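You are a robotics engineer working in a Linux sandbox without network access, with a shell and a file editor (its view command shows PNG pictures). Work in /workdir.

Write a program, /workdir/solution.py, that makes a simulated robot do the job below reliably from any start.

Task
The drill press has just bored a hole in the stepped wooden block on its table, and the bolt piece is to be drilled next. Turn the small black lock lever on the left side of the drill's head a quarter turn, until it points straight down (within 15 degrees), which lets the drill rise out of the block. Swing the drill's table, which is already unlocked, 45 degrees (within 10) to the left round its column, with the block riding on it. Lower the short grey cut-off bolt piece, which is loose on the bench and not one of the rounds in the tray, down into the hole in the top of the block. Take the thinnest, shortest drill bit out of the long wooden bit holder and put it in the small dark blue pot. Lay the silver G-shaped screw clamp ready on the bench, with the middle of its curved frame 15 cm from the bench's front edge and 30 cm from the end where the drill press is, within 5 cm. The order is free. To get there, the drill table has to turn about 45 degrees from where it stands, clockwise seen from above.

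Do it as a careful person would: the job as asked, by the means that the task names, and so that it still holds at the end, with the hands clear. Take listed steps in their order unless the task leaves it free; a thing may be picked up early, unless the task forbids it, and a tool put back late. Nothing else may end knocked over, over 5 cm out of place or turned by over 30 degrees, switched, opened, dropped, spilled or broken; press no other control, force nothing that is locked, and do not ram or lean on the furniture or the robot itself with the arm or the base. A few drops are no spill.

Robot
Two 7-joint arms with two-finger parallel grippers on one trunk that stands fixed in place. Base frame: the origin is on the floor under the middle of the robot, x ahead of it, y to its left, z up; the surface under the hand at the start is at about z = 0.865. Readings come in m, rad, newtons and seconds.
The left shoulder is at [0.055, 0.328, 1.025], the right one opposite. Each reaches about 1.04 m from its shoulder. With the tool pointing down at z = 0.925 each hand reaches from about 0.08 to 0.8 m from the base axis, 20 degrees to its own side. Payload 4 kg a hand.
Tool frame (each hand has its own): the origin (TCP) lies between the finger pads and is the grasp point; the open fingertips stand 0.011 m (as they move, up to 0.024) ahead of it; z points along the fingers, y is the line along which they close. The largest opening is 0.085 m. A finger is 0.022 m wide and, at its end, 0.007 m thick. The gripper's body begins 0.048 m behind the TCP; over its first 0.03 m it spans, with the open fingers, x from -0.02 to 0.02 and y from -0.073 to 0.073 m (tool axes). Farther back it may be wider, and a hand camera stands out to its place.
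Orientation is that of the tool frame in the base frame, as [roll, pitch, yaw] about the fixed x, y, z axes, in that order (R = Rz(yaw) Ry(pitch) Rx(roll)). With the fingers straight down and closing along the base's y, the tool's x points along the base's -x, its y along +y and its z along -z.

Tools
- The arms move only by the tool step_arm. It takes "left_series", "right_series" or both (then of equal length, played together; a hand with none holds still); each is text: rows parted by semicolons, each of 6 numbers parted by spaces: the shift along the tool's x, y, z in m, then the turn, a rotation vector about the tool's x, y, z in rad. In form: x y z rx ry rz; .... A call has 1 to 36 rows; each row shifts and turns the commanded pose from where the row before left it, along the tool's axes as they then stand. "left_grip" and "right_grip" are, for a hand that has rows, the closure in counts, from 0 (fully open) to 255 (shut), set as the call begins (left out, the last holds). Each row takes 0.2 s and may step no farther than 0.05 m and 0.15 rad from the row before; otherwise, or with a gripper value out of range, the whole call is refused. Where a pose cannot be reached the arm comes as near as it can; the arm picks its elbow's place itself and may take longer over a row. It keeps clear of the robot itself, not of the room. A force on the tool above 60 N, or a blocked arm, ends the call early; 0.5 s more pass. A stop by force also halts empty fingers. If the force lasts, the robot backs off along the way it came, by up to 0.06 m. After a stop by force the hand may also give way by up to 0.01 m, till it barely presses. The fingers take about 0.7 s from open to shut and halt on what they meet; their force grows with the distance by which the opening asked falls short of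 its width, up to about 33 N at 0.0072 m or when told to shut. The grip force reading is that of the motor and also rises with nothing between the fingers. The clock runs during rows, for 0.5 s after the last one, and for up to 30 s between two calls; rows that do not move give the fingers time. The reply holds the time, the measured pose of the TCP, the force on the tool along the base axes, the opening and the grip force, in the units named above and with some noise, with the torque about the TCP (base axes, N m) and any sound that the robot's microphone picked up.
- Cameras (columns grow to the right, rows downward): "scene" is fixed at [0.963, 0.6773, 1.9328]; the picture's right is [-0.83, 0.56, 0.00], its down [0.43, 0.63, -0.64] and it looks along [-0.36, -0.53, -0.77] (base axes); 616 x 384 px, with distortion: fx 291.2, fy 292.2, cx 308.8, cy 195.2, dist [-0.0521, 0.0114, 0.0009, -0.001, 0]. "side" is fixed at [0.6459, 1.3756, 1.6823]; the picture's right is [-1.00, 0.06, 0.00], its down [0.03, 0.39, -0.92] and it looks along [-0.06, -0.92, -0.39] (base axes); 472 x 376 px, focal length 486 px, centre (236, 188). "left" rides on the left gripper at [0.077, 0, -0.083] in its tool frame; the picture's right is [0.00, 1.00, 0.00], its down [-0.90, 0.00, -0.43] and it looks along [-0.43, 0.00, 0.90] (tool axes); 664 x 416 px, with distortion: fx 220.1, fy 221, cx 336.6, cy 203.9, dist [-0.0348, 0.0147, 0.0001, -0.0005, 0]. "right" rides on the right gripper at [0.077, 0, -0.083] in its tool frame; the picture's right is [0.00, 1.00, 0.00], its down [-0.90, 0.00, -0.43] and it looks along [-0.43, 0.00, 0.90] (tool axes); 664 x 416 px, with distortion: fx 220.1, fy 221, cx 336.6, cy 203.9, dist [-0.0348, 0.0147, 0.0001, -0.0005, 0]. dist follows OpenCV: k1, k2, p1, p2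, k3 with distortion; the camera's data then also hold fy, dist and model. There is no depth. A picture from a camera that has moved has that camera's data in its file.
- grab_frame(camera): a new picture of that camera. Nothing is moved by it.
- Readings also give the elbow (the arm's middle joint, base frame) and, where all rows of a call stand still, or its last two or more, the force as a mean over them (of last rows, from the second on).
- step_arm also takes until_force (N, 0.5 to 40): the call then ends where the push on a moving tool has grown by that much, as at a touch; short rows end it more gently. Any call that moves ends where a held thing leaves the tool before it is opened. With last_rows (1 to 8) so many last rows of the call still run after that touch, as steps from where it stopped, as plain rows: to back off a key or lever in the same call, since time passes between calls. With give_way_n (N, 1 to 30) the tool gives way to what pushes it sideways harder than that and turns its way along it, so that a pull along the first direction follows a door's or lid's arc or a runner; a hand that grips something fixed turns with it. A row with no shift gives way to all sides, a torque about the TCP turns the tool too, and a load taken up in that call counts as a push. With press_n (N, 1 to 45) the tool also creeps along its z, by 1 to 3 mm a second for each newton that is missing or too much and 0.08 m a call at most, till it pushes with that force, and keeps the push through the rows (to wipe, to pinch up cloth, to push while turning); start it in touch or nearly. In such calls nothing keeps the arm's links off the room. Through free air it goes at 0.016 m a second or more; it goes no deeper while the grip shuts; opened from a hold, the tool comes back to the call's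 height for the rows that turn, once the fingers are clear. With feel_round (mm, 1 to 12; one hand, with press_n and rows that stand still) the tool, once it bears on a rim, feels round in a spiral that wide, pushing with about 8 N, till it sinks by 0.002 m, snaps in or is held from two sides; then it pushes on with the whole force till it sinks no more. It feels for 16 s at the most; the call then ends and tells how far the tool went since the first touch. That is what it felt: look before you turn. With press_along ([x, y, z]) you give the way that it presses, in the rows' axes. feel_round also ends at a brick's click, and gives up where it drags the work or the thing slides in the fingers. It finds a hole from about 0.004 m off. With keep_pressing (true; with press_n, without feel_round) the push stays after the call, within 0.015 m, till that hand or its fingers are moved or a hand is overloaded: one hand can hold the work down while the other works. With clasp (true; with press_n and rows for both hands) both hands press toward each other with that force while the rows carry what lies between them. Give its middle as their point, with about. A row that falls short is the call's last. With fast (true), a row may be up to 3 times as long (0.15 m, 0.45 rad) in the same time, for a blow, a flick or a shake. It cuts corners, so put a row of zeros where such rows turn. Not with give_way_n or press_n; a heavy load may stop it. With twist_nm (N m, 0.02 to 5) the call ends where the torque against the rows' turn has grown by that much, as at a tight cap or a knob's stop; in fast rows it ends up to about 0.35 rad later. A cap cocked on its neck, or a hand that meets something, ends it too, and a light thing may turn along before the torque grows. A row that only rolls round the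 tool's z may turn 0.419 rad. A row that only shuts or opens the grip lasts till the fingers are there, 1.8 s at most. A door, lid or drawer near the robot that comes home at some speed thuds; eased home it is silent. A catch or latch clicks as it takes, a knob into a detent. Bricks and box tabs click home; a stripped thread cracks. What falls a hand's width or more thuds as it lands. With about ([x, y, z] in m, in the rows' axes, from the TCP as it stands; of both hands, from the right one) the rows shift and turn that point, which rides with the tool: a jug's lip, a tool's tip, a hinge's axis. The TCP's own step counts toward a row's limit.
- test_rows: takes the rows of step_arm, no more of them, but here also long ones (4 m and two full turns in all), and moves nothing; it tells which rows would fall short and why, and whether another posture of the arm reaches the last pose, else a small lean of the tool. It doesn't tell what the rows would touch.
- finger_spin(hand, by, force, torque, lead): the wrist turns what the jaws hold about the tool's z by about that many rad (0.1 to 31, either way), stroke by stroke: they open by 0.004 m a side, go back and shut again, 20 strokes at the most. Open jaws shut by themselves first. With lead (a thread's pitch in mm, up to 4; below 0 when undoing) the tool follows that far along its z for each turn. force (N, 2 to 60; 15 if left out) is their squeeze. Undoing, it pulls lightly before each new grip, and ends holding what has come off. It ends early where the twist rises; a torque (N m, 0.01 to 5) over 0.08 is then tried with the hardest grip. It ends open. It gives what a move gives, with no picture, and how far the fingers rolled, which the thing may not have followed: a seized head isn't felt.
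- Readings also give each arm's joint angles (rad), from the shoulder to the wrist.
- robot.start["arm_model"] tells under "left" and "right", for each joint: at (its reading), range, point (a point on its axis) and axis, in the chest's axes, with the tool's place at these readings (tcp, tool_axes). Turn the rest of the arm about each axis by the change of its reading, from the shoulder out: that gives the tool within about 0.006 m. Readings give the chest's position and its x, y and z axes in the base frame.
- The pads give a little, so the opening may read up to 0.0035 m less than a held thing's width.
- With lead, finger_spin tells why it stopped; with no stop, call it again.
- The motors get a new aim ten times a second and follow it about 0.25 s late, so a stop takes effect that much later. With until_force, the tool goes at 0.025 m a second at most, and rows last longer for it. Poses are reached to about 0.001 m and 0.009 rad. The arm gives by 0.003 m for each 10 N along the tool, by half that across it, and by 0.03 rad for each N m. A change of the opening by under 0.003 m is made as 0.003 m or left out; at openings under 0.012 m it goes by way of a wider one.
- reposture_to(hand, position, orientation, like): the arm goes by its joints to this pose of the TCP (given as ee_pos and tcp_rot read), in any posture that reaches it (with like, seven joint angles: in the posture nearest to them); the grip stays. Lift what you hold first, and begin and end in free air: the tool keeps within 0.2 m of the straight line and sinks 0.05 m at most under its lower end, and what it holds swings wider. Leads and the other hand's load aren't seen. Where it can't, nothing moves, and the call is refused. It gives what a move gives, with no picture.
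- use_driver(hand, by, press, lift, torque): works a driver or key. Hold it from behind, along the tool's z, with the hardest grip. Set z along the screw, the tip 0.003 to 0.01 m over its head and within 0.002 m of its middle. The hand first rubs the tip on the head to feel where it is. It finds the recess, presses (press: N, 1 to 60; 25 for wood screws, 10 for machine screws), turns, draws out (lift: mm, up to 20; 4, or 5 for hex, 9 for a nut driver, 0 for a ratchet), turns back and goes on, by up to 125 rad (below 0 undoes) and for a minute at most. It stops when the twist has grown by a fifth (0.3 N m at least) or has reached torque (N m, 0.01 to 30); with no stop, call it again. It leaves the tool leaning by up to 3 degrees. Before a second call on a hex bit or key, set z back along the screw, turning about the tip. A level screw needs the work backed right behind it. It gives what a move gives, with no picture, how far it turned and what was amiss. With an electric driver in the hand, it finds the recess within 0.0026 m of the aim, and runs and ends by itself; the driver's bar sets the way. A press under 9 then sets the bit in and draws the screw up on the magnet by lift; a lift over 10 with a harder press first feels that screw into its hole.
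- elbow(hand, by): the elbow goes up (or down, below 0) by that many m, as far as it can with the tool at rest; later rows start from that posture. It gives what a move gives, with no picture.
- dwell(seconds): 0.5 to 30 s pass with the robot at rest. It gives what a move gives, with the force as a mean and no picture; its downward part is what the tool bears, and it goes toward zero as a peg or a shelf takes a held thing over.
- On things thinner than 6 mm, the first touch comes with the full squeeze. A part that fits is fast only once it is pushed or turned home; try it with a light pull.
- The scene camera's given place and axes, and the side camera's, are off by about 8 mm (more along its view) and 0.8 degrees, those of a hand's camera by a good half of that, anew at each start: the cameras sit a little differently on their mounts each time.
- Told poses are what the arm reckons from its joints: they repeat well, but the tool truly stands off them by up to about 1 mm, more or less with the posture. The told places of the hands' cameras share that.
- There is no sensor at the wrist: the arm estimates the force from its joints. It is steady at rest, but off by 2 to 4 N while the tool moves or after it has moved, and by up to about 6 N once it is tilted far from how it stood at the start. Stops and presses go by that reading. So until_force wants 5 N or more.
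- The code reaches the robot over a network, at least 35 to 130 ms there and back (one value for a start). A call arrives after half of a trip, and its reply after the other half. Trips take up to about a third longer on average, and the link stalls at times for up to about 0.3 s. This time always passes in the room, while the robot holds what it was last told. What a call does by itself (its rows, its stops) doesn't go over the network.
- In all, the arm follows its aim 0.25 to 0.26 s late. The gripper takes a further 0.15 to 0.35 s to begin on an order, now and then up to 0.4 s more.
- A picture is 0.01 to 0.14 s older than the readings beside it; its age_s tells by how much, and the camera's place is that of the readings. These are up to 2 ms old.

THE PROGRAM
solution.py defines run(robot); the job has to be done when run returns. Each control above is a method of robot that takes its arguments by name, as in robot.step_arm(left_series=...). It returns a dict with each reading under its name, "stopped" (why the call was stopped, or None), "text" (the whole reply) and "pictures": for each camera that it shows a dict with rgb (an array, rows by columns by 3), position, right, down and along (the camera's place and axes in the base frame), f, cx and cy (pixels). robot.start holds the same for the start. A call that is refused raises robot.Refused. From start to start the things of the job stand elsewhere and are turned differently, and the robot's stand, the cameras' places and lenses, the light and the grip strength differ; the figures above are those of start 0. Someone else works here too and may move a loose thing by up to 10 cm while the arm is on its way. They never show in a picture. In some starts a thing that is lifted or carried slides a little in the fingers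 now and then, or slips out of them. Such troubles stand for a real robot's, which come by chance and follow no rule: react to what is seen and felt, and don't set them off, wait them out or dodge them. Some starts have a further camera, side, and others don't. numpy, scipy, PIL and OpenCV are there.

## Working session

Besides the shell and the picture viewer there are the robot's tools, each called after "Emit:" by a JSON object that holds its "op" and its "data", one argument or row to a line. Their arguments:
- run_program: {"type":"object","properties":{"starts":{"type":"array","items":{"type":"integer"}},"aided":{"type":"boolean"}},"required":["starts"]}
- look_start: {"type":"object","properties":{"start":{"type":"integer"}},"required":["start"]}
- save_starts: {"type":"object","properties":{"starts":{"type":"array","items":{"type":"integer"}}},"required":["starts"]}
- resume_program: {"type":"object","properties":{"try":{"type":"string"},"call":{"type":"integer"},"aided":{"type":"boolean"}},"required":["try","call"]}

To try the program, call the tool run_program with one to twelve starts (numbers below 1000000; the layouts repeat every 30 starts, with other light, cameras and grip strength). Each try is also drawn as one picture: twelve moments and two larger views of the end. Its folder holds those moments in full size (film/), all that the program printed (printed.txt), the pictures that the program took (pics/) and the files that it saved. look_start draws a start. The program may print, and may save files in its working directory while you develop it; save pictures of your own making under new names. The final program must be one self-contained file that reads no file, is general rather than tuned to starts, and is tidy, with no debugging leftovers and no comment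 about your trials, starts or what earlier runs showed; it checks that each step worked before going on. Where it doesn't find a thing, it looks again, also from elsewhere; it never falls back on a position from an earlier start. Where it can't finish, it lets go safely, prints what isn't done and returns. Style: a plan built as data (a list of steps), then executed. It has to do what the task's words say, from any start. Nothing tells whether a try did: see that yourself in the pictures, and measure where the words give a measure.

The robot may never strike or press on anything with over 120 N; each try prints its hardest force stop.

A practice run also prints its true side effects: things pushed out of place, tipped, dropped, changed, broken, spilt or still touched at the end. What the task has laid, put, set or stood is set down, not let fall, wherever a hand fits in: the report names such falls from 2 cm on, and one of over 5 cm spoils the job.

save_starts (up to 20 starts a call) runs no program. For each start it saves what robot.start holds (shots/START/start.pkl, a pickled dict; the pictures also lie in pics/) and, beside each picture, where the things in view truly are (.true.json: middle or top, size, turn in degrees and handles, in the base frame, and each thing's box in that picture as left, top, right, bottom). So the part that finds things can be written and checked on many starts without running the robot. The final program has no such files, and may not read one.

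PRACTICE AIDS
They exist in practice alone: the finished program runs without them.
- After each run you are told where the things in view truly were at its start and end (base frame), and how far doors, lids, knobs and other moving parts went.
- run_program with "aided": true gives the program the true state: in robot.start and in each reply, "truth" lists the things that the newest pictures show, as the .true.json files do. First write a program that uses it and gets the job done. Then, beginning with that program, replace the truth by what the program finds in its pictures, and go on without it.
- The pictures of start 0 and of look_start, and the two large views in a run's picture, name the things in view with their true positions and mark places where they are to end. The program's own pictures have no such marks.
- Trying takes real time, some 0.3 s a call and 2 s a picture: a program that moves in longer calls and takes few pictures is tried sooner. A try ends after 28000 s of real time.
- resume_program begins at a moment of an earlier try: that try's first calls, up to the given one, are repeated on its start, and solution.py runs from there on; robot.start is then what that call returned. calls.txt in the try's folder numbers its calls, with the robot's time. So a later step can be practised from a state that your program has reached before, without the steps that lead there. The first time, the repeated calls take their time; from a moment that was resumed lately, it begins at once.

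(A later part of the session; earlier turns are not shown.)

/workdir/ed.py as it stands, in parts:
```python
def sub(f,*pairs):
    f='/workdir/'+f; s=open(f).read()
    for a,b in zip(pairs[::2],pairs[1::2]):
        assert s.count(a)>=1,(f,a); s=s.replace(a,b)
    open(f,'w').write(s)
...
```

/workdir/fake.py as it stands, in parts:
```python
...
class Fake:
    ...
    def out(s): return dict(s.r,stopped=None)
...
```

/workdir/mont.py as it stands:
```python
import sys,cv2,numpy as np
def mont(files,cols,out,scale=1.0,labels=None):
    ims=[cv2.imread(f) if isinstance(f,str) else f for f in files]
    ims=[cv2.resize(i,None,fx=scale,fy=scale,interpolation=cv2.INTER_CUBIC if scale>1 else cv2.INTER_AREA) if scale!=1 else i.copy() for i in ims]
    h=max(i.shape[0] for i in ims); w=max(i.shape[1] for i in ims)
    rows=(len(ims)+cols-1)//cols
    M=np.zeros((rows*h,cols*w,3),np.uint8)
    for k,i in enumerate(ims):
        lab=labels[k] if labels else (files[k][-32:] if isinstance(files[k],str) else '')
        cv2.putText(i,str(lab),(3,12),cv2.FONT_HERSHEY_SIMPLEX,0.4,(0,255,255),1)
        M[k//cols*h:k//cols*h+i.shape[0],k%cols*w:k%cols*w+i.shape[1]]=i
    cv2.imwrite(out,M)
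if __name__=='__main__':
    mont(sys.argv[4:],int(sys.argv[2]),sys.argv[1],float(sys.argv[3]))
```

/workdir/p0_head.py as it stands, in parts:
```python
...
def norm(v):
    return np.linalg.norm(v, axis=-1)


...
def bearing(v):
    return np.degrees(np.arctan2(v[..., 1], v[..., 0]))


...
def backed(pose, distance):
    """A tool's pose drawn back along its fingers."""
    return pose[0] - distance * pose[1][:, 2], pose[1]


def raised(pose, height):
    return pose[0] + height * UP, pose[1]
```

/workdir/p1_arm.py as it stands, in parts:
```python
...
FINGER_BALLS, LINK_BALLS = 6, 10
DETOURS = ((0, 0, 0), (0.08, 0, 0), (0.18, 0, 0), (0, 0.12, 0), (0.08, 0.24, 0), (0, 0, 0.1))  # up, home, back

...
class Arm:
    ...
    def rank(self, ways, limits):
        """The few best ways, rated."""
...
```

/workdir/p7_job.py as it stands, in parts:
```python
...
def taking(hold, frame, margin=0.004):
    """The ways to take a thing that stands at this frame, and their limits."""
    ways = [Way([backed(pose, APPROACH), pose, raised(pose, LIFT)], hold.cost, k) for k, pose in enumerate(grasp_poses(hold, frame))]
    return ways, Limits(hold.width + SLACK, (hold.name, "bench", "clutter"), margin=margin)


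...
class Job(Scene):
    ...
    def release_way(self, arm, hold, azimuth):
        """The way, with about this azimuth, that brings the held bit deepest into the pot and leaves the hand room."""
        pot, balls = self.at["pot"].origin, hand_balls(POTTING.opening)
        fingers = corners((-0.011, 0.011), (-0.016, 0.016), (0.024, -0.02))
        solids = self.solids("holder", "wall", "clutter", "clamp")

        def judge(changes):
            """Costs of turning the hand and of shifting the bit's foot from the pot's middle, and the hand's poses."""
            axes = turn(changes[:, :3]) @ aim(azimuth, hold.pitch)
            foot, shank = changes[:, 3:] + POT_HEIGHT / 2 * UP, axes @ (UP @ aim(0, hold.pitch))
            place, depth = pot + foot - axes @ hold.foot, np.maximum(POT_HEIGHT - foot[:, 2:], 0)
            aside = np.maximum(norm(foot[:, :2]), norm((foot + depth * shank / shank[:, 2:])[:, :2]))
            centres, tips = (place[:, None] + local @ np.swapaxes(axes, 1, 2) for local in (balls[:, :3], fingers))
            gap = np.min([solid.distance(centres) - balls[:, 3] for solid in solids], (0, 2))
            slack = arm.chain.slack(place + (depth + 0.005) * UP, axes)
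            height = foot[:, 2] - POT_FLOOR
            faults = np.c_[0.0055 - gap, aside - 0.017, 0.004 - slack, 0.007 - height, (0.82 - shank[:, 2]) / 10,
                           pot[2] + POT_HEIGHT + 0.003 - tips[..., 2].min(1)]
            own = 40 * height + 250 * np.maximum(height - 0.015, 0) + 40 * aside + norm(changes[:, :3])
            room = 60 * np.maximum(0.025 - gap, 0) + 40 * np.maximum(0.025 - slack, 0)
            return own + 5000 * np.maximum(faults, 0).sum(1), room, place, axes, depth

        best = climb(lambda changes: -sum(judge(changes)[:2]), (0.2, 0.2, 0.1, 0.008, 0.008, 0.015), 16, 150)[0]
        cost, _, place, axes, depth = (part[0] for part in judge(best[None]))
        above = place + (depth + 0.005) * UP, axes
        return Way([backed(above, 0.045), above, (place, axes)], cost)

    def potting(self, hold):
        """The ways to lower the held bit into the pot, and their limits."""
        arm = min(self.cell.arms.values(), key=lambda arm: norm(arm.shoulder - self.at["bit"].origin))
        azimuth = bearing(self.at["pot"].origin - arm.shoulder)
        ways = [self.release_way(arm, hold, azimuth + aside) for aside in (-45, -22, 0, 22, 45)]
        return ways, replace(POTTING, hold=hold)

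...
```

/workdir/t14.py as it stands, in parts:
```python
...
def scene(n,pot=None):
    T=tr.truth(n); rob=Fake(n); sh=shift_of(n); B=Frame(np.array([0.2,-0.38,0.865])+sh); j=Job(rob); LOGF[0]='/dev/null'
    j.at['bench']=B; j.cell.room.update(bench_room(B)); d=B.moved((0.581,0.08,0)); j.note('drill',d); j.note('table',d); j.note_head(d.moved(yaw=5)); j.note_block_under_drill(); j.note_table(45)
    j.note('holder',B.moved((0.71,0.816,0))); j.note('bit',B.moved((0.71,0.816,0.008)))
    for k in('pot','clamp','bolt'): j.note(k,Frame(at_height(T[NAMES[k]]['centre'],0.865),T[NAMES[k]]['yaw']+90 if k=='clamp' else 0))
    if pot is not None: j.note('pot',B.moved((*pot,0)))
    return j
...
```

```bash
cd /workdir && cat t14.py t15.py fake.py dv.py ed.py sh.py tr.py; sed -n '/    def clearance/,/    def trace/p' p1_arm.py
```

```text
from fake import *
def scene(n,pot=None):
    T=tr.truth(n); rob=Fake(n); sh=shift_of(n); B=Frame(np.array([0.2,-0.38,0.865])+sh); j=Job(rob); LOGF[0]='/dev/null'
    j.at['bench']=B; j.cell.room.update(bench_room(B)); d=B.moved((0.581,0.08,0)); j.note('drill',d); j.note('table',d); j.note_head(d.moved(yaw=5)); j.note_block_under_drill(); j.note_table(45)
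    j.note('holder',B.moved((0.71,0.816,0))); j.note('bit',B.moved((0.71,0.816,0.008)))
    for k in('pot','clamp','bolt'): j.note(k,Frame(at_height(T[NAMES[k]]['centre'],0.865),T[NAMES[k]]['yaw']+90 if k=='clamp' else 0))
    if pot is not None: j.note('pot',B.moved((*pot,0)))
    return j
if __name__=='__main__':
  for n in map(int,sys.argv[1:]):
    j=scene(n); a=j.cell.arms['left']
    if n==int(sys.argv[1]): print(a.chain.low,a.chain.high,norm(np.diff(a.chain.points,axis=0)))
    out=[]
    for fall in (0.006,0.018,0.03,0.043,0.055,0.07):
        res=[]
        for hold in [rod_hold("bit", BIT_RADIUS, BIT_LENGTH, (-0.002, 0, 0.016), 0.054, p, 0) for p in (54,42,30,20)]:
            ways=[]
            for az,tilt,short in product(range(-66,40,6),(0,-7,-14,-22,10),(-0.012,0,0.012)):
                inside=hold.pose(j.at['pot'].origin+(POT_FLOOR+fall)*UP-(short+0.02*np.sin(np.radians(tilt)))*heading(az),az,tilt)
                ways.append(Way([raised(inside,max(0.055-fall,0.005)),inside],note=(hold.pitch,az,tilt,short)))
            r=a.rank(ways,Limits(0.016,("pot","bench","clutter"),hold,alone=True))
            if r: res.append((round(r[0][0],1),r[0][1].note,round(r[0][2][3],2)))
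        if res: out.append((fall,min(res)))
        if len(out)>1: break
    print(n,'D %.3f'%norm((j.at['pot'].origin-a.shoulder)[:2]),out,flush=True)
from t14 import *
def opt(j,a,hold,slack=0.004,margin=0.004,maxtilt=35,backballs=True):
    pot=j.at['pot'].origin; balls=hand_balls(0.017)
    if not backballs: balls=balls[:-4]
    solids=j.solids('holder','wall'); clutter=j.solids('clutter')[0]
    up=UP@aim(0,hold.pitch); fc=corners((-0.011,0.011),(-0.016,0.016),(0.024,-0.02))
    def parts(v):
        R=turn(np.c_[v[:,1:3],np.zeros(len(v))])@turn(v[:,:1]*UP)@aim(0,hold.pitch)
        foot=pot+v[:,3:6]; P=foot-R@hold.foot; u=R@up
        C=P[:,None]+balls[:,:3]@np.swapaxes(R,1,2)
        gap=np.min([(s.distance(C)-balls[:,3]).min(1) for s in solids]+[(clutter.distance(C[:,6:])-balls[6:,3]).min(1)],0)
        cross=v[:,3:6]+u*np.maximum(POT_HEIGHT-v[:,5],0)[:,None]/u[:,2:]
        low=(P[:,None]+fc@np.swapaxes(R,1,2))[...,2].min(1)-pot[2]
        w=norm(P-a.chain.hand_length*R[:,:,2]-a.shoulder)
        viol=np.c_[margin-gap,norm(cross[:,:2])-0.017,norm(v[:,3:5])-0.017,POT_HEIGHT+0.002-low,w-a.chain.arm_length+slack,0.013-v[:,5],(np.degrees(np.arccos(u[:,2]))-maxtilt)/1000]
        fall=foot[:,2]+u[:,2]*0.0305-0.897
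        return fall,viol,R,u
    def score(d): f,viol,_,_=parts(d+x0); return -f-20*np.maximum(viol,0).sum(1)
    best=None
    for az in (-0.7,-0.3,0.1,0.3):
        x0=np.array([az,0,0,0,0,0.04]); d,s=climb(score,(0.2,0.25,0.25,0.008,0.008,0.02),25,300)
        if best is None or s>best[0]: best=(s,d+x0)
    f,viol,R,u=parts(best[1][None]); z=R[0][:,2]
    return 'fall %.0f viol %.1f az %.0f p %.0f roll %.0f tilt %.0f'%(f[0]*1000,viol.max()*1000,bearing(z),-np.degrees(np.arcsin(z[2])),np.degrees(np.arcsin(R[0][2,1])),np.degrees(np.arccos(u[0,2])))
if __name__=='__main__':
  for n in map(int,sys.argv[1:]):
    j=scene(n); a=j.cell.arms['left']
    for pad,h in (((-0.002,0,0.016),0.053),((-0.007,0,0.020),0.053)):
        for p in (30,42,54): print(n,pad,p,opt(j,a,rod_hold("bit",BIT_RADIUS,BIT_LENGTH,pad,h,p,0)),flush=True)
    print(n,'no back balls',opt(j,a,rod_hold("bit",BIT_RADIUS,BIT_LENGTH,pad,h,42,0),backballs=False))
"""kinematic dry run of the plan"""
import sys,dev,dv,tr,os
from dev import *
class Fake:
    class Refused(Exception): pass
    def __init__(s,n):
        s.start=tr.start(n); s.r={k:v for k,v in s.start.items() if k not in('pictures','arm_model','truth')}; s.ch={h:Chain(s.start,h) for h in HANDS}
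        s.width=0; s.rows=0; s.swings=0; s.job=None; s.gap=[]
        for h in HANDS: s.set(h,np.array(s.r[h+'_joint angles']))
    def set(s,h,q):
        p,_,R=s.ch[h].forward(q); s.r.update({h+'_joint angles':q,h+'_ee_pos':p[0,7],h+'_tcp_rot':Rotation.from_matrix(R[0]).as_euler('xyz')})
    def out(s): return dict(s.r,stopped=None)
    def dwell(s,seconds): return s.out()
    def reposture_to(s,hand,position,like,orientation): s.swings+=1; s.set(hand,np.array(like)); s.r['t']+=4; return s.out()
    def step_arm(s,**a):
        h='left' if 'left_series' in a else 'right'; ch=s.ch[h]; q=np.array(s.r[h+'_joint angles'])[None]; p,_,R=ch.forward(q); p,R=p[0,7],R[0]
        for row in a[h+'_series'].split(';'):
            v=np.array(row.split(),float); assert norm(v[:3])<=0.05 and norm(v[3:])<=0.15
            p=p+R@v[:3]; R=R@turn(v[3:]); q,_=ch.solve(p[None],R[None],q,6); s.r['t']+=0.2
        s.set(h,q[0]); s.r['t']+=0.7
        if h+'_grip' in a: s.r[h+'_grip_width']=max(0.085*(1-a[h+'_grip']/255),s.width if a[h+'_grip']==255 else 0)
        return s.out()
def dry(n,moved=None):
    T=tr.truth(n); rob=Fake(n); sh=shift_of(n); B=Frame(np.array([0.2,-0.38,0.865])+sh)
    true={k:Frame(at_height(T[NAMES[k]]['centre'],0.865),T[NAMES[k]]['yaw']+90 if k=='clamp' else 0) for k in('bolt','pot','clamp')}
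    for k,d in (moved or {}).items(): true[k]=Frame(B.to_base([d[0],d[1],0]),true[k].yaw+(d[2] if len(d)>2 else 0))
    true['holder']=B.moved((0.71,0.816,0),HY); true['drill']=B.moved((0.581,0.08,0))
    LOGF[0]='/tmp/fake%d.txt'%n; open(LOGF[0],'w').close()
    Arm.look=lambda self:None
    def find_bench(j):
        j.at['bench']=B; j.cell.room.update(bench_room(B),head=[Solid(B,(0.32,-0.1,0),(0.9,0.25,1))],holder=[Solid(B,(0.6,0.4,0),(0.9,1.0,0.15))])
    Scene.find_bench=find_bench
    dv.fit=lambda shots,frame,*a,**k:(1.0,frame)
    dv.evidence=lambda shots,l,p:np.ones(p.shape[:-1])
    DRILL.candidates=lambda *a:[(1,true['drill'])]
    Scene.sightings=lambda j,name,*a:[(1,j.at[name] if name in j.at and name!='holder' else true[name])]
    Kind.recheck=lambda k,shot,f:f
    def sharp(shots,solids,screens=()):
        fr=sys._getframe(1); j=rob.job; f=solids[0].frame
        if len(solids)==5: return -abs(f.yaw-5)
        if len(solids)==2: return -abs(f.lean-90-j.lever_angle)
        return -abs(f.yaw-j.at['table'].yaw)
    dv.sharpness=sharp; dv.is_over_pot=lambda *a:True
    dv.collar_height=lambda *a:-0.057 if rob.job.lever_angle>80 else -0.09
    job=rob.job=Job(rob)
    def grip(self,o,g=GRIP):
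        f=sys._getframe(1); rob.width={'turn_lever':0.0147,'pick':f.f_locals.get('hold') and f.f_locals['hold'].width}.get(f.f_code.co_name,0); return g(self,o)
    Arm.grip=grip
    def lg(arm,*gap,f=job.let_go):
        if arm.hold.name=='bit': job.zz='%.3f %s q4 %.2f'%(arm.foot[2]-0.872,azp(arm.axes),arm.q[3])
        f(arm,*gap)
    job.let_go=lg
    t=time.process_time(); undone=execute(dv.plan(job),job.recover)
    L=open(LOGF[0]).read().split('\n')
    print(n,moved or '','undone',undone,'t %.0f cpu %.0f calls %d swings %d'%(rob.r['t'],time.process_time()-t,CN[0],rob.swings),[l.split('best_hold ')[1].split(' cpu')[0].replace("'",'').replace(' ','') for l in L if 'best_hold' in l],'foot',getattr(job,'zz',None),flush=True); CN[0]=0
GRIP=Arm.grip; HY=0
if __name__=='__main__':
    import glob
    HY=float(os.environ.get('HY',0))
    for n in map(int,sys.argv[1:]): dry(n)
import json,pickle,sys,time,os,glob
import numpy as np
for f in sorted(glob.glob('/workdir/p[0-9]_*.py')): exec(compile(open(f).read(),f,'exec'))
np.set_printoptions(precision=4,suppress=True,linewidth=200)
from mont import mont
def load(run,cal='saved'):
    mounts={h:Mount() for h in HANDS}; out=[]
    with open(glob.glob(f'/workdir/runs/{run}*/shots.pkl')[0],'rb') as f:
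        while True:
            try: r=pickle.load(f)
            except EOFError: break
            h,p,pl,ax,op=r[:5]
            s=Shot(p,mounts[h],(pl,ax),op,r[5] if len(r)>5 else ()); s.hand=h; out.append(s)
            if len(r)>5: s.truth,s.tag,s.err=r[6:9]
            if cal=='fit': mounts[h].add(s)
            else:
                if mounts[h].wood is None: mounts[h].wood=wood_tint(s)
                if len(r)>5: mounts[h].error=s.err
    return out
def bgr(s,k=1):
    im=np.clip(s.rgb if hasattr(s,'rgb') else s,0,255).astype(np.uint8)
    im=np.ascontiguousarray(im[...,::-1]) if im.ndim==3 else cv2.cvtColor(im,cv2.COLOR_GRAY2BGR)
    return cv2.resize(im,None,fx=k,fy=k,interpolation=cv2.INTER_CUBIC) if k!=1 else im
def poly(im,s,pts,k=1,col=(0,255,0),closed=False):
    pts=np.array(pts,float)
    if closed: pts=np.vstack([pts,pts[:1]])
    P=np.concatenate([np.linspace(a,b,8) for a,b in zip(pts,pts[1:])]); u=s.project(P)
    if np.abs(u).max()<1100: cv2.polylines(im,[np.round(((u+.5)*k-.5)*16).astype(np.int32)],False,col,1,cv2.LINE_AA,4)
def wire(im,s,so,k=1,col=(0,255,0)):
    l,h,r=np.array(so.low),np.array(so.high),so.rounding; ring=[]
    for (cx,cy),a0 in zip([(h[0]-r,h[1]-r),(l[0]+r,h[1]-r),(l[0]+r,l[1]+r),(h[0]-r,l[1]+r)],(0,90,180,270)):
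        ring+=[np.array([cx,cy,0])+r*heading(a0+a) for a in((0,30,60,90) if r else (0,))]
    ring=np.array(ring)
    for z in(l[2],h[2]): poly(im,s,so.frame.to_base(ring+[0,0,z]),k,col,True)
    for p in ring[::max(1,len(ring)//4)]: poly(im,s,so.frame.to_base([p+[0,0,l[2]],p+[0,0,h[2]]]),k,col)
def mark(im,s,p,k=1,col=(0,0,255),r=4):
    for u in np.atleast_2d(s.project(p)):
        if np.abs(u).max()<2000: cv2.circle(im,tuple(np.round(((u+.5)*k-.5)*16).astype(int).tolist()),int(r*16),col,1,cv2.LINE_AA,4)
def tri(obs):
    A=np.zeros((3,3));b=np.zeros(3)
    for s,u in obs:
        r=s.rays(u); M=np.eye(3)-np.outer(r,r); A+=M; b+=M@s.place
    p=np.linalg.solve(A,b); return p,[float(norm(s.project(p)-u).round(1)) for s,u in obs]
def loadpics(run,hand,mount=None,opening=0.085):
    mount=mount or Mount(); out=[]
    for f in sorted(glob.glob(f'/workdir/runs/{run}*/pics/*_{hand}.png')):
        p=json.load(open(f[:-3]+'json')); p['rgb']=cv2.imread(f)[...,::-1]; s=Shot(p,mount,None,opening); s.name=os.path.basename(f)[:3]; s.hand=hand
        t=np.radians(25.5); M=np.array([[0,1,0],[-np.cos(t),0,-np.sin(t)],[-np.sin(t),0,np.cos(t)]]); R=s.told_axes@M
        s.tool=(s.told_place-R@CAMERA_PLACE,R); out.append(s)
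    return out

def post(foot,r,h): return rod(Frame(np.array(foot,float)),r,0,h)
def dots(im,s,pts,k=1,col=(0,255,0)):
    for u in s.project(pts):
        if np.abs(u).max()<2000: cv2.circle(im,tuple(np.round(((u+.5)*k-.5)*16).astype(int).tolist()),8,col,-1,cv2.LINE_AA,4)
def crop(im,s,p,k,w,h=None):
    h=h or w; u=(s.project(p)+.5)*k; return cv2.getRectSubPix(im,(int(w*k),int(h*k)),(float(u[0]),float(u[1])))
def escore(shots,solids,screens=()):
    t=0;n=0
    for s in shots:
        try: p,nm=visible_edges(s,solids,screens)
        except Exception: continue
        if not len(p): continue
        pr=s.sample(s.edges,p)[0]; x,y=nm.T; ac=(pr*np.c_[x*x,2*x*y,y*y]).sum(1); sl=np.sqrt(np.maximum(2*ac-pr[:,0]-pr[:,2],0)); t+=(sl/(sl+.08)).sum(); n+=len(p)
    return t/max(n,1)
def dims(sets,x,make,steps=(0.002,0.001,0.0005),rng=3):
    x=np.array(x,float)
    f=lambda x: np.mean([escore(sh,*make(F,x)) for sh,F in sets])
    for st in steps:
        for i in range(len(x)):
            c=[x+np.eye(len(x))[i]*st*k for k in range(-rng,rng+1)]; v=[f(y) for y in c]; x=c[int(np.argmax(v))]
    return x,max(v)
def shift_of(n):
    import tr; return np.array(tr.truth(n%30)['workbench']['top'])-[0.65,0.54,0.865]
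def draw(s,solids,k=2,screens=()):
    im=bgr(s,k); dots(im,s,visible_edges(s,solids,screens)[0],k); return im
def sub(f,*pairs):
    f='/workdir/'+f; s=open(f).read()
    for a,b in zip(pairs[::2],pairs[1::2]):
        assert s.count(a)>=1,(f,a); s=s.replace(a,b)
    open(f,'w').write(s)
def between(f,a,b,new):
    f='/workdir/'+f; s=open(f).read(); i=s.index(a); j=s.index(b,i+1) if b else len(s)
    open(f,'w').write(s[:i]+new+s[j:])
"""python sh.py RUN TAGPART [cols scale first last] -> v/a.png"""
from dv import *
run,tag=sys.argv[1:3]; cols=int(sys.argv[3]) if len(sys.argv)>3 else 3; sc=float(sys.argv[4]) if len(sys.argv)>4 else 0.7
S=[s for s in load(run) if tag in s.tag]
if len(sys.argv)>5: S=S[int(sys.argv[5]):int(sys.argv[6])]
mont([bgr(s) for s in S],cols,'/workdir/v/a.png',sc,[s.tag[:50] for s in S])
import json,glob,pickle,numpy as np
def truth(s):
    out={}
    for f in sorted(glob.glob(f'shots/{s}/pics/*.true.json')):
        for t in json.load(open(f))['things']:
            out.setdefault(t['name'],t)
    return out
def start(s): return pickle.load(open(f'shots/{s}/start.pkl','rb'))
    def clearance(self, q, limits=Limits()):
        """Least gap between the arm in these postures and the room or the other arm."""
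        shape, q = q.shape[:-1], q.reshape(-1, 7)
        hold = limits.hold or self.hold
        load = hold.balls if hold else np.zeros((0, 4))
        centres, radii = self.chain.balls(q, self.opening if limits.opening is None else limits.opening)
        points, _, tool = self.chain.forward(q)
        centres = np.concatenate([points[:, 7:] + load[:, :3] @ np.swapaxes(tool, 1, 2), centres], 1)
        radii = np.r_[load[:, 3], radii]
        parts = {name: slice(len(load) + FINGER_BALLS, None) for name in limits.touch}
        parts.update({"tools": slice(-LINK_BALLS, None), self.hand: slice(2 - LINK_BALLS)})
        gap = np.full(len(q), 0.1)
        for name, solids in self.cell.room.items():
            part = parts.get(name, slice(None))
            for solid in solids:
                gap = np.minimum(gap, (solid.distance(centres[:, part]) - radii[part]).min(1))
        for centre, radius in () if limits.alone else self.other.body():
            gap = np.minimum(gap, (norm(centres - centre) - radii).min(1) - radius - 0.02)
        return gap.reshape(shape)

    def body(self):
        centres, radii = self.chain.balls(self.q, self.opening)
        return list(zip(centres[0], radii))

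    def strain(self, path):
        """Cost of paths for nearing the joints' ends, a straight wrist or a twisted arm."""
        room = np.minimum(path - self.chain.low, self.chain.high - path)
        room[..., 3] = np.minimum(3 * (path[..., 3] - self.chain.low[3]), 2 * (self.chain.high[3] - path[..., 3]))
        cost = 4 * np.maximum(0.4 - room, 0).sum(-1) + np.maximum(0.25 - np.abs(path[..., 5]), 0)
        cost += 0.08 * (path[..., [0, 2, 4, 6]] ** 2).sum(-1)
        return cost.max(1) + 0.3 * np.abs(np.diff(path, axis=1, prepend=path[:, :1])).max((1, 2))

    def seeds(self, places):
        """Random elbow-up postures that face these places."""
        q = np.array([0, 0.5, 0, 1.6, 0, 0.4, 0]) + self.random.normal(size=(len(places), 7)) * [
            0.4, 0.3, 0.7, 0.2, 0.9, 0.8, 1.0]
        q[:, 0] += np.radians(bearing(places - self.shoulder)) * self.chain.axes[0, 2]
        return np.clip(q, self.chain.low + 0.1, self.chain.high - 0.1)

    def trace(self, q, courses):
```

```bash
cd /workdir && cat > t16.py <<'E'
from t14 import *
import dv
_climb=climb
for n in map(int,sys.argv[1:]):
    j=scene(n); a=j.cell.arms['left']
    for rounds,count in ((16,150),(25,250)):
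        dv.climb=lambda s,sp,*a:_climb(s,sp,rounds,count)
        for hold in HOLDS['bit'][:2]:
            t=time.process_time(); az=bearing(j.at['pot'].origin-a.shoulder); out=[]
            for aside in (-45,-22,0,22,45):
                w=j.release_way(a,hold,az+aside); p,R=w.poses[-1]; out.append('%.0f/%.1f/%s'%((( p+R@hold.foot)[2]-0.872)*1000,w.cost,azp(R).replace(' ','')))
            print(n,rounds,hold.pitch,'az%.0f'%az,out,'%.1fs'%(time.process_time()-t),flush=True)
E
OMP_NUM_THREADS=1 python t16.py 3 26 & OMP_NUM_THREADS=1 python t16.py 7 23 > /tmp/o2; wait; cat /tmp/o2
```

```text
3 16 42 az-15 ['37/111.9/az-46p16', '32/6.7/az-23p34', '9/1.2/az-9p25', '7/1.4/az-9p25', '8/15.5/az5p25'] 0.2s
3 16 30 az-15 ['73/18.6/az-37p32', '13/1.5/az-13p26', '8/1.0/az-7p22', '7/1.0/az-2p21', '7/1.6/az-1p16'] 0.2s
3 25 42 az-15 ['21/3.7/az-24p35', '13/1.5/az-14p28', '10/1.3/az-10p26', '13/1.8/az4p15', '16/2.1/az15p13'] 0.5s
3 25 30 az-15 ['73/18.6/az-39p32', '13/1.5/az-11p25', '7/0.9/az-6p22', '7/1.0/az-5p21', '25/4.5/az23p8'] 0.5s
26 16 42 az-15 ['47/10.9/az-50p39', '43/9.7/az-36p35', '40/8.7/az-15p37', '34/6.5/az1p36', '46/10.3/az2p32'] 0.2s
26 16 30 az-15 ['50/11.8/az-47p31', '50/11.4/az-35p31', '39/8.3/az1p32', '35/7.1/az2p34', '65/16.2/az21p31'] 0.2s
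26 25 42 az-15 ['48/11.3/az-50p38', '44/9.7/az-35p34', '40/8.7/az-16p37', '34/6.4/az1p35', '34/6.8/az1p35'] 0.5s
26 25 30 az-15 ['49/11.6/az-38p31', '51/12.0/az-21p31', '38/7.8/az1p33', '36/7.3/az1p34', '58/14.0/az6p30'] 0.5s
7 16 42 az-15 ['44/10.0/az-34p42', '15/1.7/az-26p37', '12/1.4/az-19p35', '14/1.8/az10p15', '13/1.7/az21p14'] 0.2s
7 16 30 az-15 ['51/59.7/az-38p-3', '12/1.6/az-18p31', '9/1.3/az-12p28', '13/1.6/az11p13', '11/1.5/az23p14'] 0.2s
7 25 42 az-15 ['27/5.4/az-41p46', '14/1.7/az-21p33', '14/1.7/az-22p34', '13/1.7/az17p13', '11/1.6/az22p15'] 0.5s
7 25 30 az-15 ['42/9.9/az-37p41', '14/1.6/az-21p33', '11/1.4/az-15p29', '13/1.6/az10p13', '11/1.5/az22p13'] 0.5s
23 16 42 az-15 ['44/10.0/az-51p43', '38/8.1/az-27p37', '37/7.8/az-18p38', '38/7.4/az5p36', '36/7.4/az3p36'] 0.2s
23 16 30 az-15 ['45/10.3/az-41p34', '45/10.1/az-31p33', '40/8.8/az-13p37', '35/6.8/az4p34', '44/9.8/az11p31'] 0.2s
23 25 42 az-15 ['42/9.6/az-50p43', '39/8.3/az-36p35', '36/7.7/az-13p39', '36/7.7/az-5p41', '36/8.0/az-6p40'] 0.5s
23 25 30 az-15 ['42/9.6/az-35p35', '42/9.2/az-33p35', '40/8.6/az-14p38', '34/6.7/az1p36', '34/6.9/az2p35'] 0.5s
```

```bash
cd /workdir && cat > t16.py <<'E'
from t14 import *
import dv
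for n in map(int,sys.argv[1:]):
    j=scene(n); a=j.cell.arms['left']
    for hold in HOLDS['bit']:
        ways,lim=j.potting(hold); lim=replace(lim,alone=True); out=[]
        for w in ways:
            p,R=w.poses[-1]; r=a.rank([w],lim); r2=a.rank([Way(w.poses[1:],w.cost)],lim);r3=a.rank([Way(w.poses[2:],w.cost)],lim)
            out.append('%.0f/%.1f/%s->%s'%((( p+R@hold.foot)[2]-0.872)*1000,w.cost,azp(R).replace(' ',''),','.join('%.1f'%x[0][0] if x else '-' for x in (r,r2,r3))))
        t=a.rank(*taking(hold,j.at['bit']))
        print(n,hold.pitch,out,'take',t and round(t[0][0],1),flush=True)
E
OMP_NUM_THREADS=1 python t16.py 3 26 & OMP_NUM_THREADS=1 python t16.py 7 23 > /tmp/o2; wait; cat /tmp/o2
```

```text
3 42 ['37/111.9/az-46p16->-,-,-', '32/6.7/az-23p34->8.2,8.2,8.2', '9/1.2/az-9p25->-,3.2,3.2', '7/1.4/az-9p25->-,3.4,3.3', '8/15.5/az5p25->-,-,-'] take 1.4
3 30 ['73/18.6/az-37p32->20.3,20.3,20.3', '13/1.5/az-13p26->-,3.4,3.3', '8/1.0/az-7p22->-,2.9,2.9', '7/1.0/az-2p21->-,3.0,3.0', '7/1.6/az-1p16->-,3.7,3.7'] take 1.6
3 20 ['20/113.0/az-48p1->-,-,-', '11/1.5/az-8p21->-,3.3,3.3', '7/1.0/az-4p19->-,2.9,2.9', '7/0.8/az-2p19->-,2.9,2.9', '7/1.3/az-3p18->-,3.3,3.3'] take 2.2
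26 42 ['47/10.9/az-50p39->12.6,12.5,12.5', '43/9.7/az-36p35->11.4,11.3,11.3', '40/8.7/az-15p37->10.5,10.5,10.5', '34/6.5/az1p36->8.5,8.4,8.4', '46/10.3/az2p32->12.3,12.3,12.3'] take 1.2
26 30 ['50/11.8/az-47p31->13.5,13.5,13.5', '50/11.4/az-35p31->13.2,13.1,13.1', '39/8.3/az1p32->10.3,10.2,10.2', '35/7.1/az2p34->9.1,9.1,9.0', '65/16.2/az21p31->18.5,18.4,18.4'] take 1.6
26 20 ['64/15.8/az-46p25->17.6,17.5,17.5', '54/12.8/az-6p29->14.8,14.7,14.7', '53/12.1/az-8p31->14.0,14.0,14.0', '41/9.2/az0p32->11.2,11.1,11.1', '44/10.1/az3p31->12.1,12.1,12.1'] take 2.2
7 42 ['44/10.0/az-34p42->11.7,11.7,11.7', '15/1.7/az-26p37->3.6,3.6,3.6', '12/1.4/az-19p35->3.3,3.3,3.2', '14/1.8/az10p15->-,-,-', '13/1.7/az21p14->-,-,-'] take 1.8
7 30 ['51/59.7/az-38p-3->-,-,-', '12/1.6/az-18p31->3.5,3.4,3.4', '9/1.3/az-12p28->-,3.1,3.1', '13/1.6/az11p13->-,-,-', '11/1.5/az23p14->-,-,-'] take 2.3
7 20 ['48/76.2/az-41p-4->-,-,-', '14/1.6/az-15p29->-,3.4,3.4', '9/1.3/az-11p27->-,3.1,3.1', '16/1.8/az16p10->-,-,-', '13/1.6/az15p11->-,-,-'] take 2.7
23 42 ['44/10.0/az-51p43->11.7,11.6,11.6', '38/8.1/az-27p37->9.9,9.9,9.8', '37/7.8/az-18p38->9.6,9.6,9.6', '38/7.4/az5p36->9.5,9.4,9.4', '36/7.4/az3p36->9.4,9.4,9.4'] take 1.2
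23 30 ['45/10.3/az-41p34->12.0,12.0,12.0', '45/10.1/az-31p33->11.8,11.8,11.7', '40/8.8/az-13p37->10.6,10.6,10.6', '35/6.8/az4p34->8.8,8.8,8.8', '44/9.8/az11p31->12.0,11.9,11.9'] take 1.6
23 20 ['53/12.7/az-42p30->14.4,14.4,14.4', '44/10.0/az2p29->12.0,12.0,12.0', '48/11.1/az-18p35->12.9,12.9,12.9', '40/8.5/az5p32->10.5,10.5,10.5', '52/11.8/az9p30->13.9,13.9,13.9'] take 2.2
```

```bash
cd /workdir && python - <<'E'
from ed import *
sub('p7_job.py','return Way([backed(above, 0.045), above, (place, axes)], cost)','return Way([backed(raised(above, 0.025), 0.02), above, (place, axes)], cost)','0.015), 16, 150)[0]','0.015), 22, 200)[0]')
E
(OMP_NUM_THREADS=1 python fake.py 3 26 2 9 & OMP_NUM_THREADS=1 python fake.py 7 23 10 25 > /tmp/o2; wait; cat /tmp/o2)
```

```text
3  undone [] t 274 cpu 24 calls 142 swings 7 ['bolt(right,50)', 'bolt(right,50)', 'bit(left,42)', 'clamp(left,90)'] foot 0.011 az -11 p 26 q4 0.60
26  undone [] t 261 cpu 25 calls 139 swings 5 ['bolt(right,50)', 'bolt(right,50)', 'bit(left,42)', 'clamp(right,90)'] foot 0.047 az -53 p 41 q4 0.34
2  undone [] t 268 cpu 26 calls 139 swings 6 ['bolt(right,50)', 'bolt(left,50)', 'bit(left,42)', 'clamp(left,90)'] foot 0.007 az 18 p 28 q4 0.51
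9  undone [] t 261 cpu 25 calls 136 swings 3 ['bolt(right,50)', 'bolt(left,50)', 'bit(left,42)', 'clamp(left,90)'] foot 0.007 az -12 p 30 q4 0.61
7  undone [] t 267 cpu 24 calls 141 swings 7 ['bolt(left,50)', 'bolt(right,50)', 'bit(left,42)', 'clamp(left,90)'] foot 0.014 az -23 p 34 q4 0.59
23  undone [] t 267 cpu 27 calls 142 swings 7 ['bolt(right,50)', 'bolt(right,50)', 'bit(left,42)', 'clamp(right,90)'] foot 0.039 az -36 p 35 q4 0.35
10  undone [] t 247 cpu 21 calls 132 swings 2 ['bolt(left,50)', 'bolt(left,50)', 'bit(left,42)', 'clamp(left,90)'] foot 0.007 az 2 p 25 q4 0.61
25  undone [] t 278 cpu 26 calls 141 swings 5 ['bolt(right,50)', 'bolt(right,50)', 'bit(left,42)', 'clamp(left,90)'] foot 0.015 az -30 p 21 q4 0.56
```

```bash
cd /workdir && python - <<'E'
from ed import *
sub('p1_arm.py','((0, 0, 0), (0.08, 0, 0), (0.18, 0, 0), (0, 0.12, 0), (0.08, 0.24, 0), (0, 0, 0.1))  # up, home, back','((0, 0, 0), (0.08, 0.02, 0), (0.18, 0.05, 0), (0, 0.12, 0), (0.08, 0.24, 0), (0, 0, 0.1))  # up, home, back')
E
(OMP_NUM_THREADS=1 python fake.py 3 26  & OMP_NUM_THREADS=1 python fake.py 7 23  > /tmp/o2; wait; cat /tmp/o2); sed -n '/put the bit/,/lay the clamp/p' /tmp/fake26.txt | cut -c1-170 | tail -32
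```

```text
3  undone [] t 268 cpu 27 calls 140 swings 6 ['bolt(right,50)', 'bolt(right,50)', 'bit(left,42)', 'clamp(left,90)'] foot 0.011 az -13 p 27 q4 0.64
26  undone [] t 267 cpu 26 calls 140 swings 6 ['bolt(right,50)', 'bolt(right,50)', 'bit(left,42)', 'clamp(right,90)'] foot 0.047 az -52 p 40 q4 0.34
7  undone [] t 256 cpu 26 calls 136 swings 3 ['bolt(left,50)', 'bolt(right,50)', 'bit(left,42)', 'clamp(left,90)'] foot 0.014 az -23 p 34 q4 0.59
23  undone [] t 266 cpu 25 calls 140 swings 5 ['bolt(right,50)', 'bolt(right,50)', 'bit(left,42)', 'clamp(right,90)'] foot 0.039 az -36 p 35 q4 0.35
[95 190s] step l [0.7262 0.1399 1.1709] F [0. 0. 0.] w 0.0850 f0   
[96 192s] step l [0.776  0.2299 1.0709] F [0. 0. 0.] w 0.0850 f0   
[97 193s] step l [0.7958 0.2271 0.9909] F [0. 0. 0.] w 0.0850 f0   
[97 193s]   reach l 112 ways az -34 p 28 cost 0.0 q [-0.4  0.8 -0.5  1.6  1.6 -0.3 -1. ] cpu0.5
[97 193s]   note holder [0.91  0.286 0.865] 0.0 0  cpu0.0
[97 193s]   note bit [0.91  0.286 0.873] 0.0 0  cpu0.0
[97 193s]   best_hold bit ('left', 42) cpu1.8
[98 194s] step l [0.7958 0.2271 0.9909] F [0. 0. 0.] w 0.0250 f0 {'left_grip': 180}  
[99 195s] step l [0.8684 0.3322 0.989 ] F [0. 0. 0.] w 0.0250 f0   
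[100 196s] step l [0.8684 0.3322 0.989 ] F [0. 0. 0.] w 0.0250 f0   
[100 196s]   reach l 30 ways az -48 p 42 cost 0.0 q [-0.3  1.1 -0.1  0.6  2.4 -1.1 -1.8] cpu0.2
[100 196s]   note bit [0.91  0.286 0.873] 0.0 0  cpu0.0
[101 200s] step l [0.9032 0.2935 0.9422] F [0. 0. 0.] w 0.0250 f0 {'until_force': 9}  
[101 200s]   note bit [0.91  0.286 0.873] 0.0 0  cpu0.0
[102 201s] step l [0.9032 0.2935 0.9422] F [0. 0. 0.] w 0.0030 f0 {'left_grip': 255}  
[103 204s] step l [0.9033 0.2935 0.9871] F [0. 0. 0.] w 0.0030 f0   
[104 205s] step l [0.8833 0.2944 1.0671] F [0. 0. 0.] w 0.0030 f0   
[105 207s] step l [0.957  0.0833 1.0236] F [0. 0. 0.] w 0.0030 f0   
[106 208s] step l [0.957  0.0833 1.0237] F [0. 0. 0.] w 0.0030 f0   
[106 208s]   reach l 5 ways az -52 p 40 cost 10.9 q [ 0.2  1.1  0.1  0.4  2.6 -0.8 -2. ] cpu0.5
[107 209s] step l [0.9705 0.0746 0.9868] F [0. 0. 0.] w 0.0030 f0   
[108 210s] step l [0.9705 0.0745 0.9818] F [0. 0. 0.] w 0.0030 f0 {'until_force': 6}  
[109 211s] step l [0.9705 0.0745 0.9818] F [0. 0. 0.] w 0.0170 f0 {'left_grip': 204}  
[110 213s] step l [0.957  0.0833 1.0237] F [0. 0. 0.] w 0.0170 f0   
[111 214s] step l [0.9207 0.1173 1.0266] F [0. 0. 0.] w 0.0170 f0   
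[112 215s] step l [0.9206 0.1173 1.0266] F [0. 0. 0.] w 0.0170 f0   
[112 215s]   reach l 112 ways az -28 p 48 cost 2.0 q [ 0.2  1.1  0.3  0.3  2.6 -1.1 -2.7] cpu0.5
[113 216s] step l [0.9206 0.1173 1.0266] F [0. 0. 0.] w 0.0850 f0 {'left_grip': 0}  
[114 218s] step l [0.8849 0.1646 1.0482] F [0. 0. 0.] w 0.0850 f0   
[115 218s] step l [0.8849 0.1646 1.0482] F [0. 0. 0.] w 0.0850 f0   
[115 218s]   reach l 112 ways az -37 p 36 cost 2.7 q [-0.   0.9 -0.1  0.9  2.4 -0.7 -2.1] cpu0.1
[115 218s] ===== lay the clamp ready
```

```bash
cd /workdir && python - <<'E'
from ed import *
sub('p7_job.py','own = 40 * height + 250 * np.maximum(height - 0.015, 0) + 40 * aside + norm(changes[:, :3])','own = np.interp(height, (0, 0.012, 0.034, 0.1), (0, 0.5, 7, 100)) + 40 * aside + norm(changes[:, :3])')
E
(OMP_NUM_THREADS=1 python fake.py 3 26  & OMP_NUM_THREADS=1 python fake.py 7 23  > /tmp/o2; wait; cat /tmp/o2); sed -n '/put the bit/,/lay the clamp/p' /tmp/fake26.txt | cut -c1-170 | tail -26 | head -18
```

```text
3  undone [] t 256 cpu 27 calls 136 swings 4 ['bolt(right,50)', 'bolt(right,50)', 'bit(left,30)', 'clamp(left,90)'] foot 0.007 az -6 p 22 q4 0.59
26  undone [] t 273 cpu 27 calls 141 swings 7 ['bolt(right,50)', 'bolt(right,50)', 'bit(left,42)', 'clamp(right,90)'] foot 0.034 az 0 p 36 q4 0.35
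7  undone [] t 256 cpu 27 calls 136 swings 3 ['bolt(left,50)', 'bolt(right,50)', 'bit(left,42)', 'clamp(left,90)'] foot 0.012 az -19 p 34 q4 0.53
23  undone [] t 267 cpu 25 calls 140 swings 5 ['bolt(right,50)', 'bolt(right,50)', 'bit(left,30)', 'clamp(right,90)'] foot 0.034 az 2 p 35 q4 0.34
[99 195s] step l [0.8684 0.3322 0.989 ] F [0. 0. 0.] w 0.0250 f0   
[100 196s] step l [0.8684 0.3322 0.989 ] F [0. 0. 0.] w 0.0250 f0   
[100 196s]   reach l 30 ways az -48 p 42 cost 0.0 q [-0.3  1.1 -0.1  0.6  2.4 -1.1 -1.8] cpu0.2
[100 196s]   note bit [0.91  0.286 0.873] 0.0 0  cpu0.0
[101 200s] step l [0.9032 0.2935 0.9422] F [0. 0. 0.] w 0.0250 f0 {'until_force': 9}  
[101 200s]   note bit [0.91  0.286 0.873] 0.0 0  cpu0.0
[102 201s] step l [0.9032 0.2935 0.9422] F [0. 0. 0.] w 0.0030 f0 {'left_grip': 255}  
[103 204s] step l [0.9033 0.2935 0.9871] F [0. 0. 0.] w 0.0030 f0   
[104 206s] step l [0.6635 0.3043 1.0671] F [0. 0. 0.] w 0.0030 f0   
[105 210s] repo l [0.743  0.1438 1.1026] F [0. 0. 0.] w 0.0030 f0   
[105 210s]   reposture REPOSTURE left cpu0.9
[106 212s] step l [0.9745 0.0806 1.0226] F [0. 0. 0.] w 0.0030 f0   
[107 213s] step l [0.9745 0.0805 1.0226] F [0. 0. 0.] w 0.0030 f0   
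[107 213s]   reach l 5 ways az 0 p 36 cost 7.4 q [ 0.2  1.2 -0.4  0.4  0.7  0.7 -0.7] cpu1.6
[108 214s] step l [0.9907 0.0781 0.9861] F [0. 0. 0.] w 0.0030 f0   
[109 216s] step l [0.9907 0.0781 0.9717] F [0. 0. 0.] w 0.0030 f0 {'until_force': 6}  
[110 217s] step l [0.9907 0.0781 0.9717] F [0. 0. 0.] w 0.0170 f0 {'left_grip': 204}  
[111 218s] step l [0.9745 0.0805 1.0226] F [0. 0. 0.] w 0.0170 f0   
```

```bash
cd /workdir && cat solution.py && grep -n "np.interp\|DETOURS =" p*.py
```

```text
import sys,os; sys.path.insert(0,'/workdir')
import dev
def run(robot):
    dev.TRACK[0]=True
    dev.dv.run(robot)
p1_arm.py:15:DETOURS = ((0, 0, 0), (0.08, 0.02, 0), (0.18, 0.05, 0), (0, 0.12, 0), (0.08, 0.24, 0), (0, 0, 0.1))  # up, home, back
p7_job.py:250:            own = np.interp(height, (0, 0.012, 0.034, 0.1), (0, 0.5, 7, 100)) + 40 * aside + norm(changes[:, :3])
```

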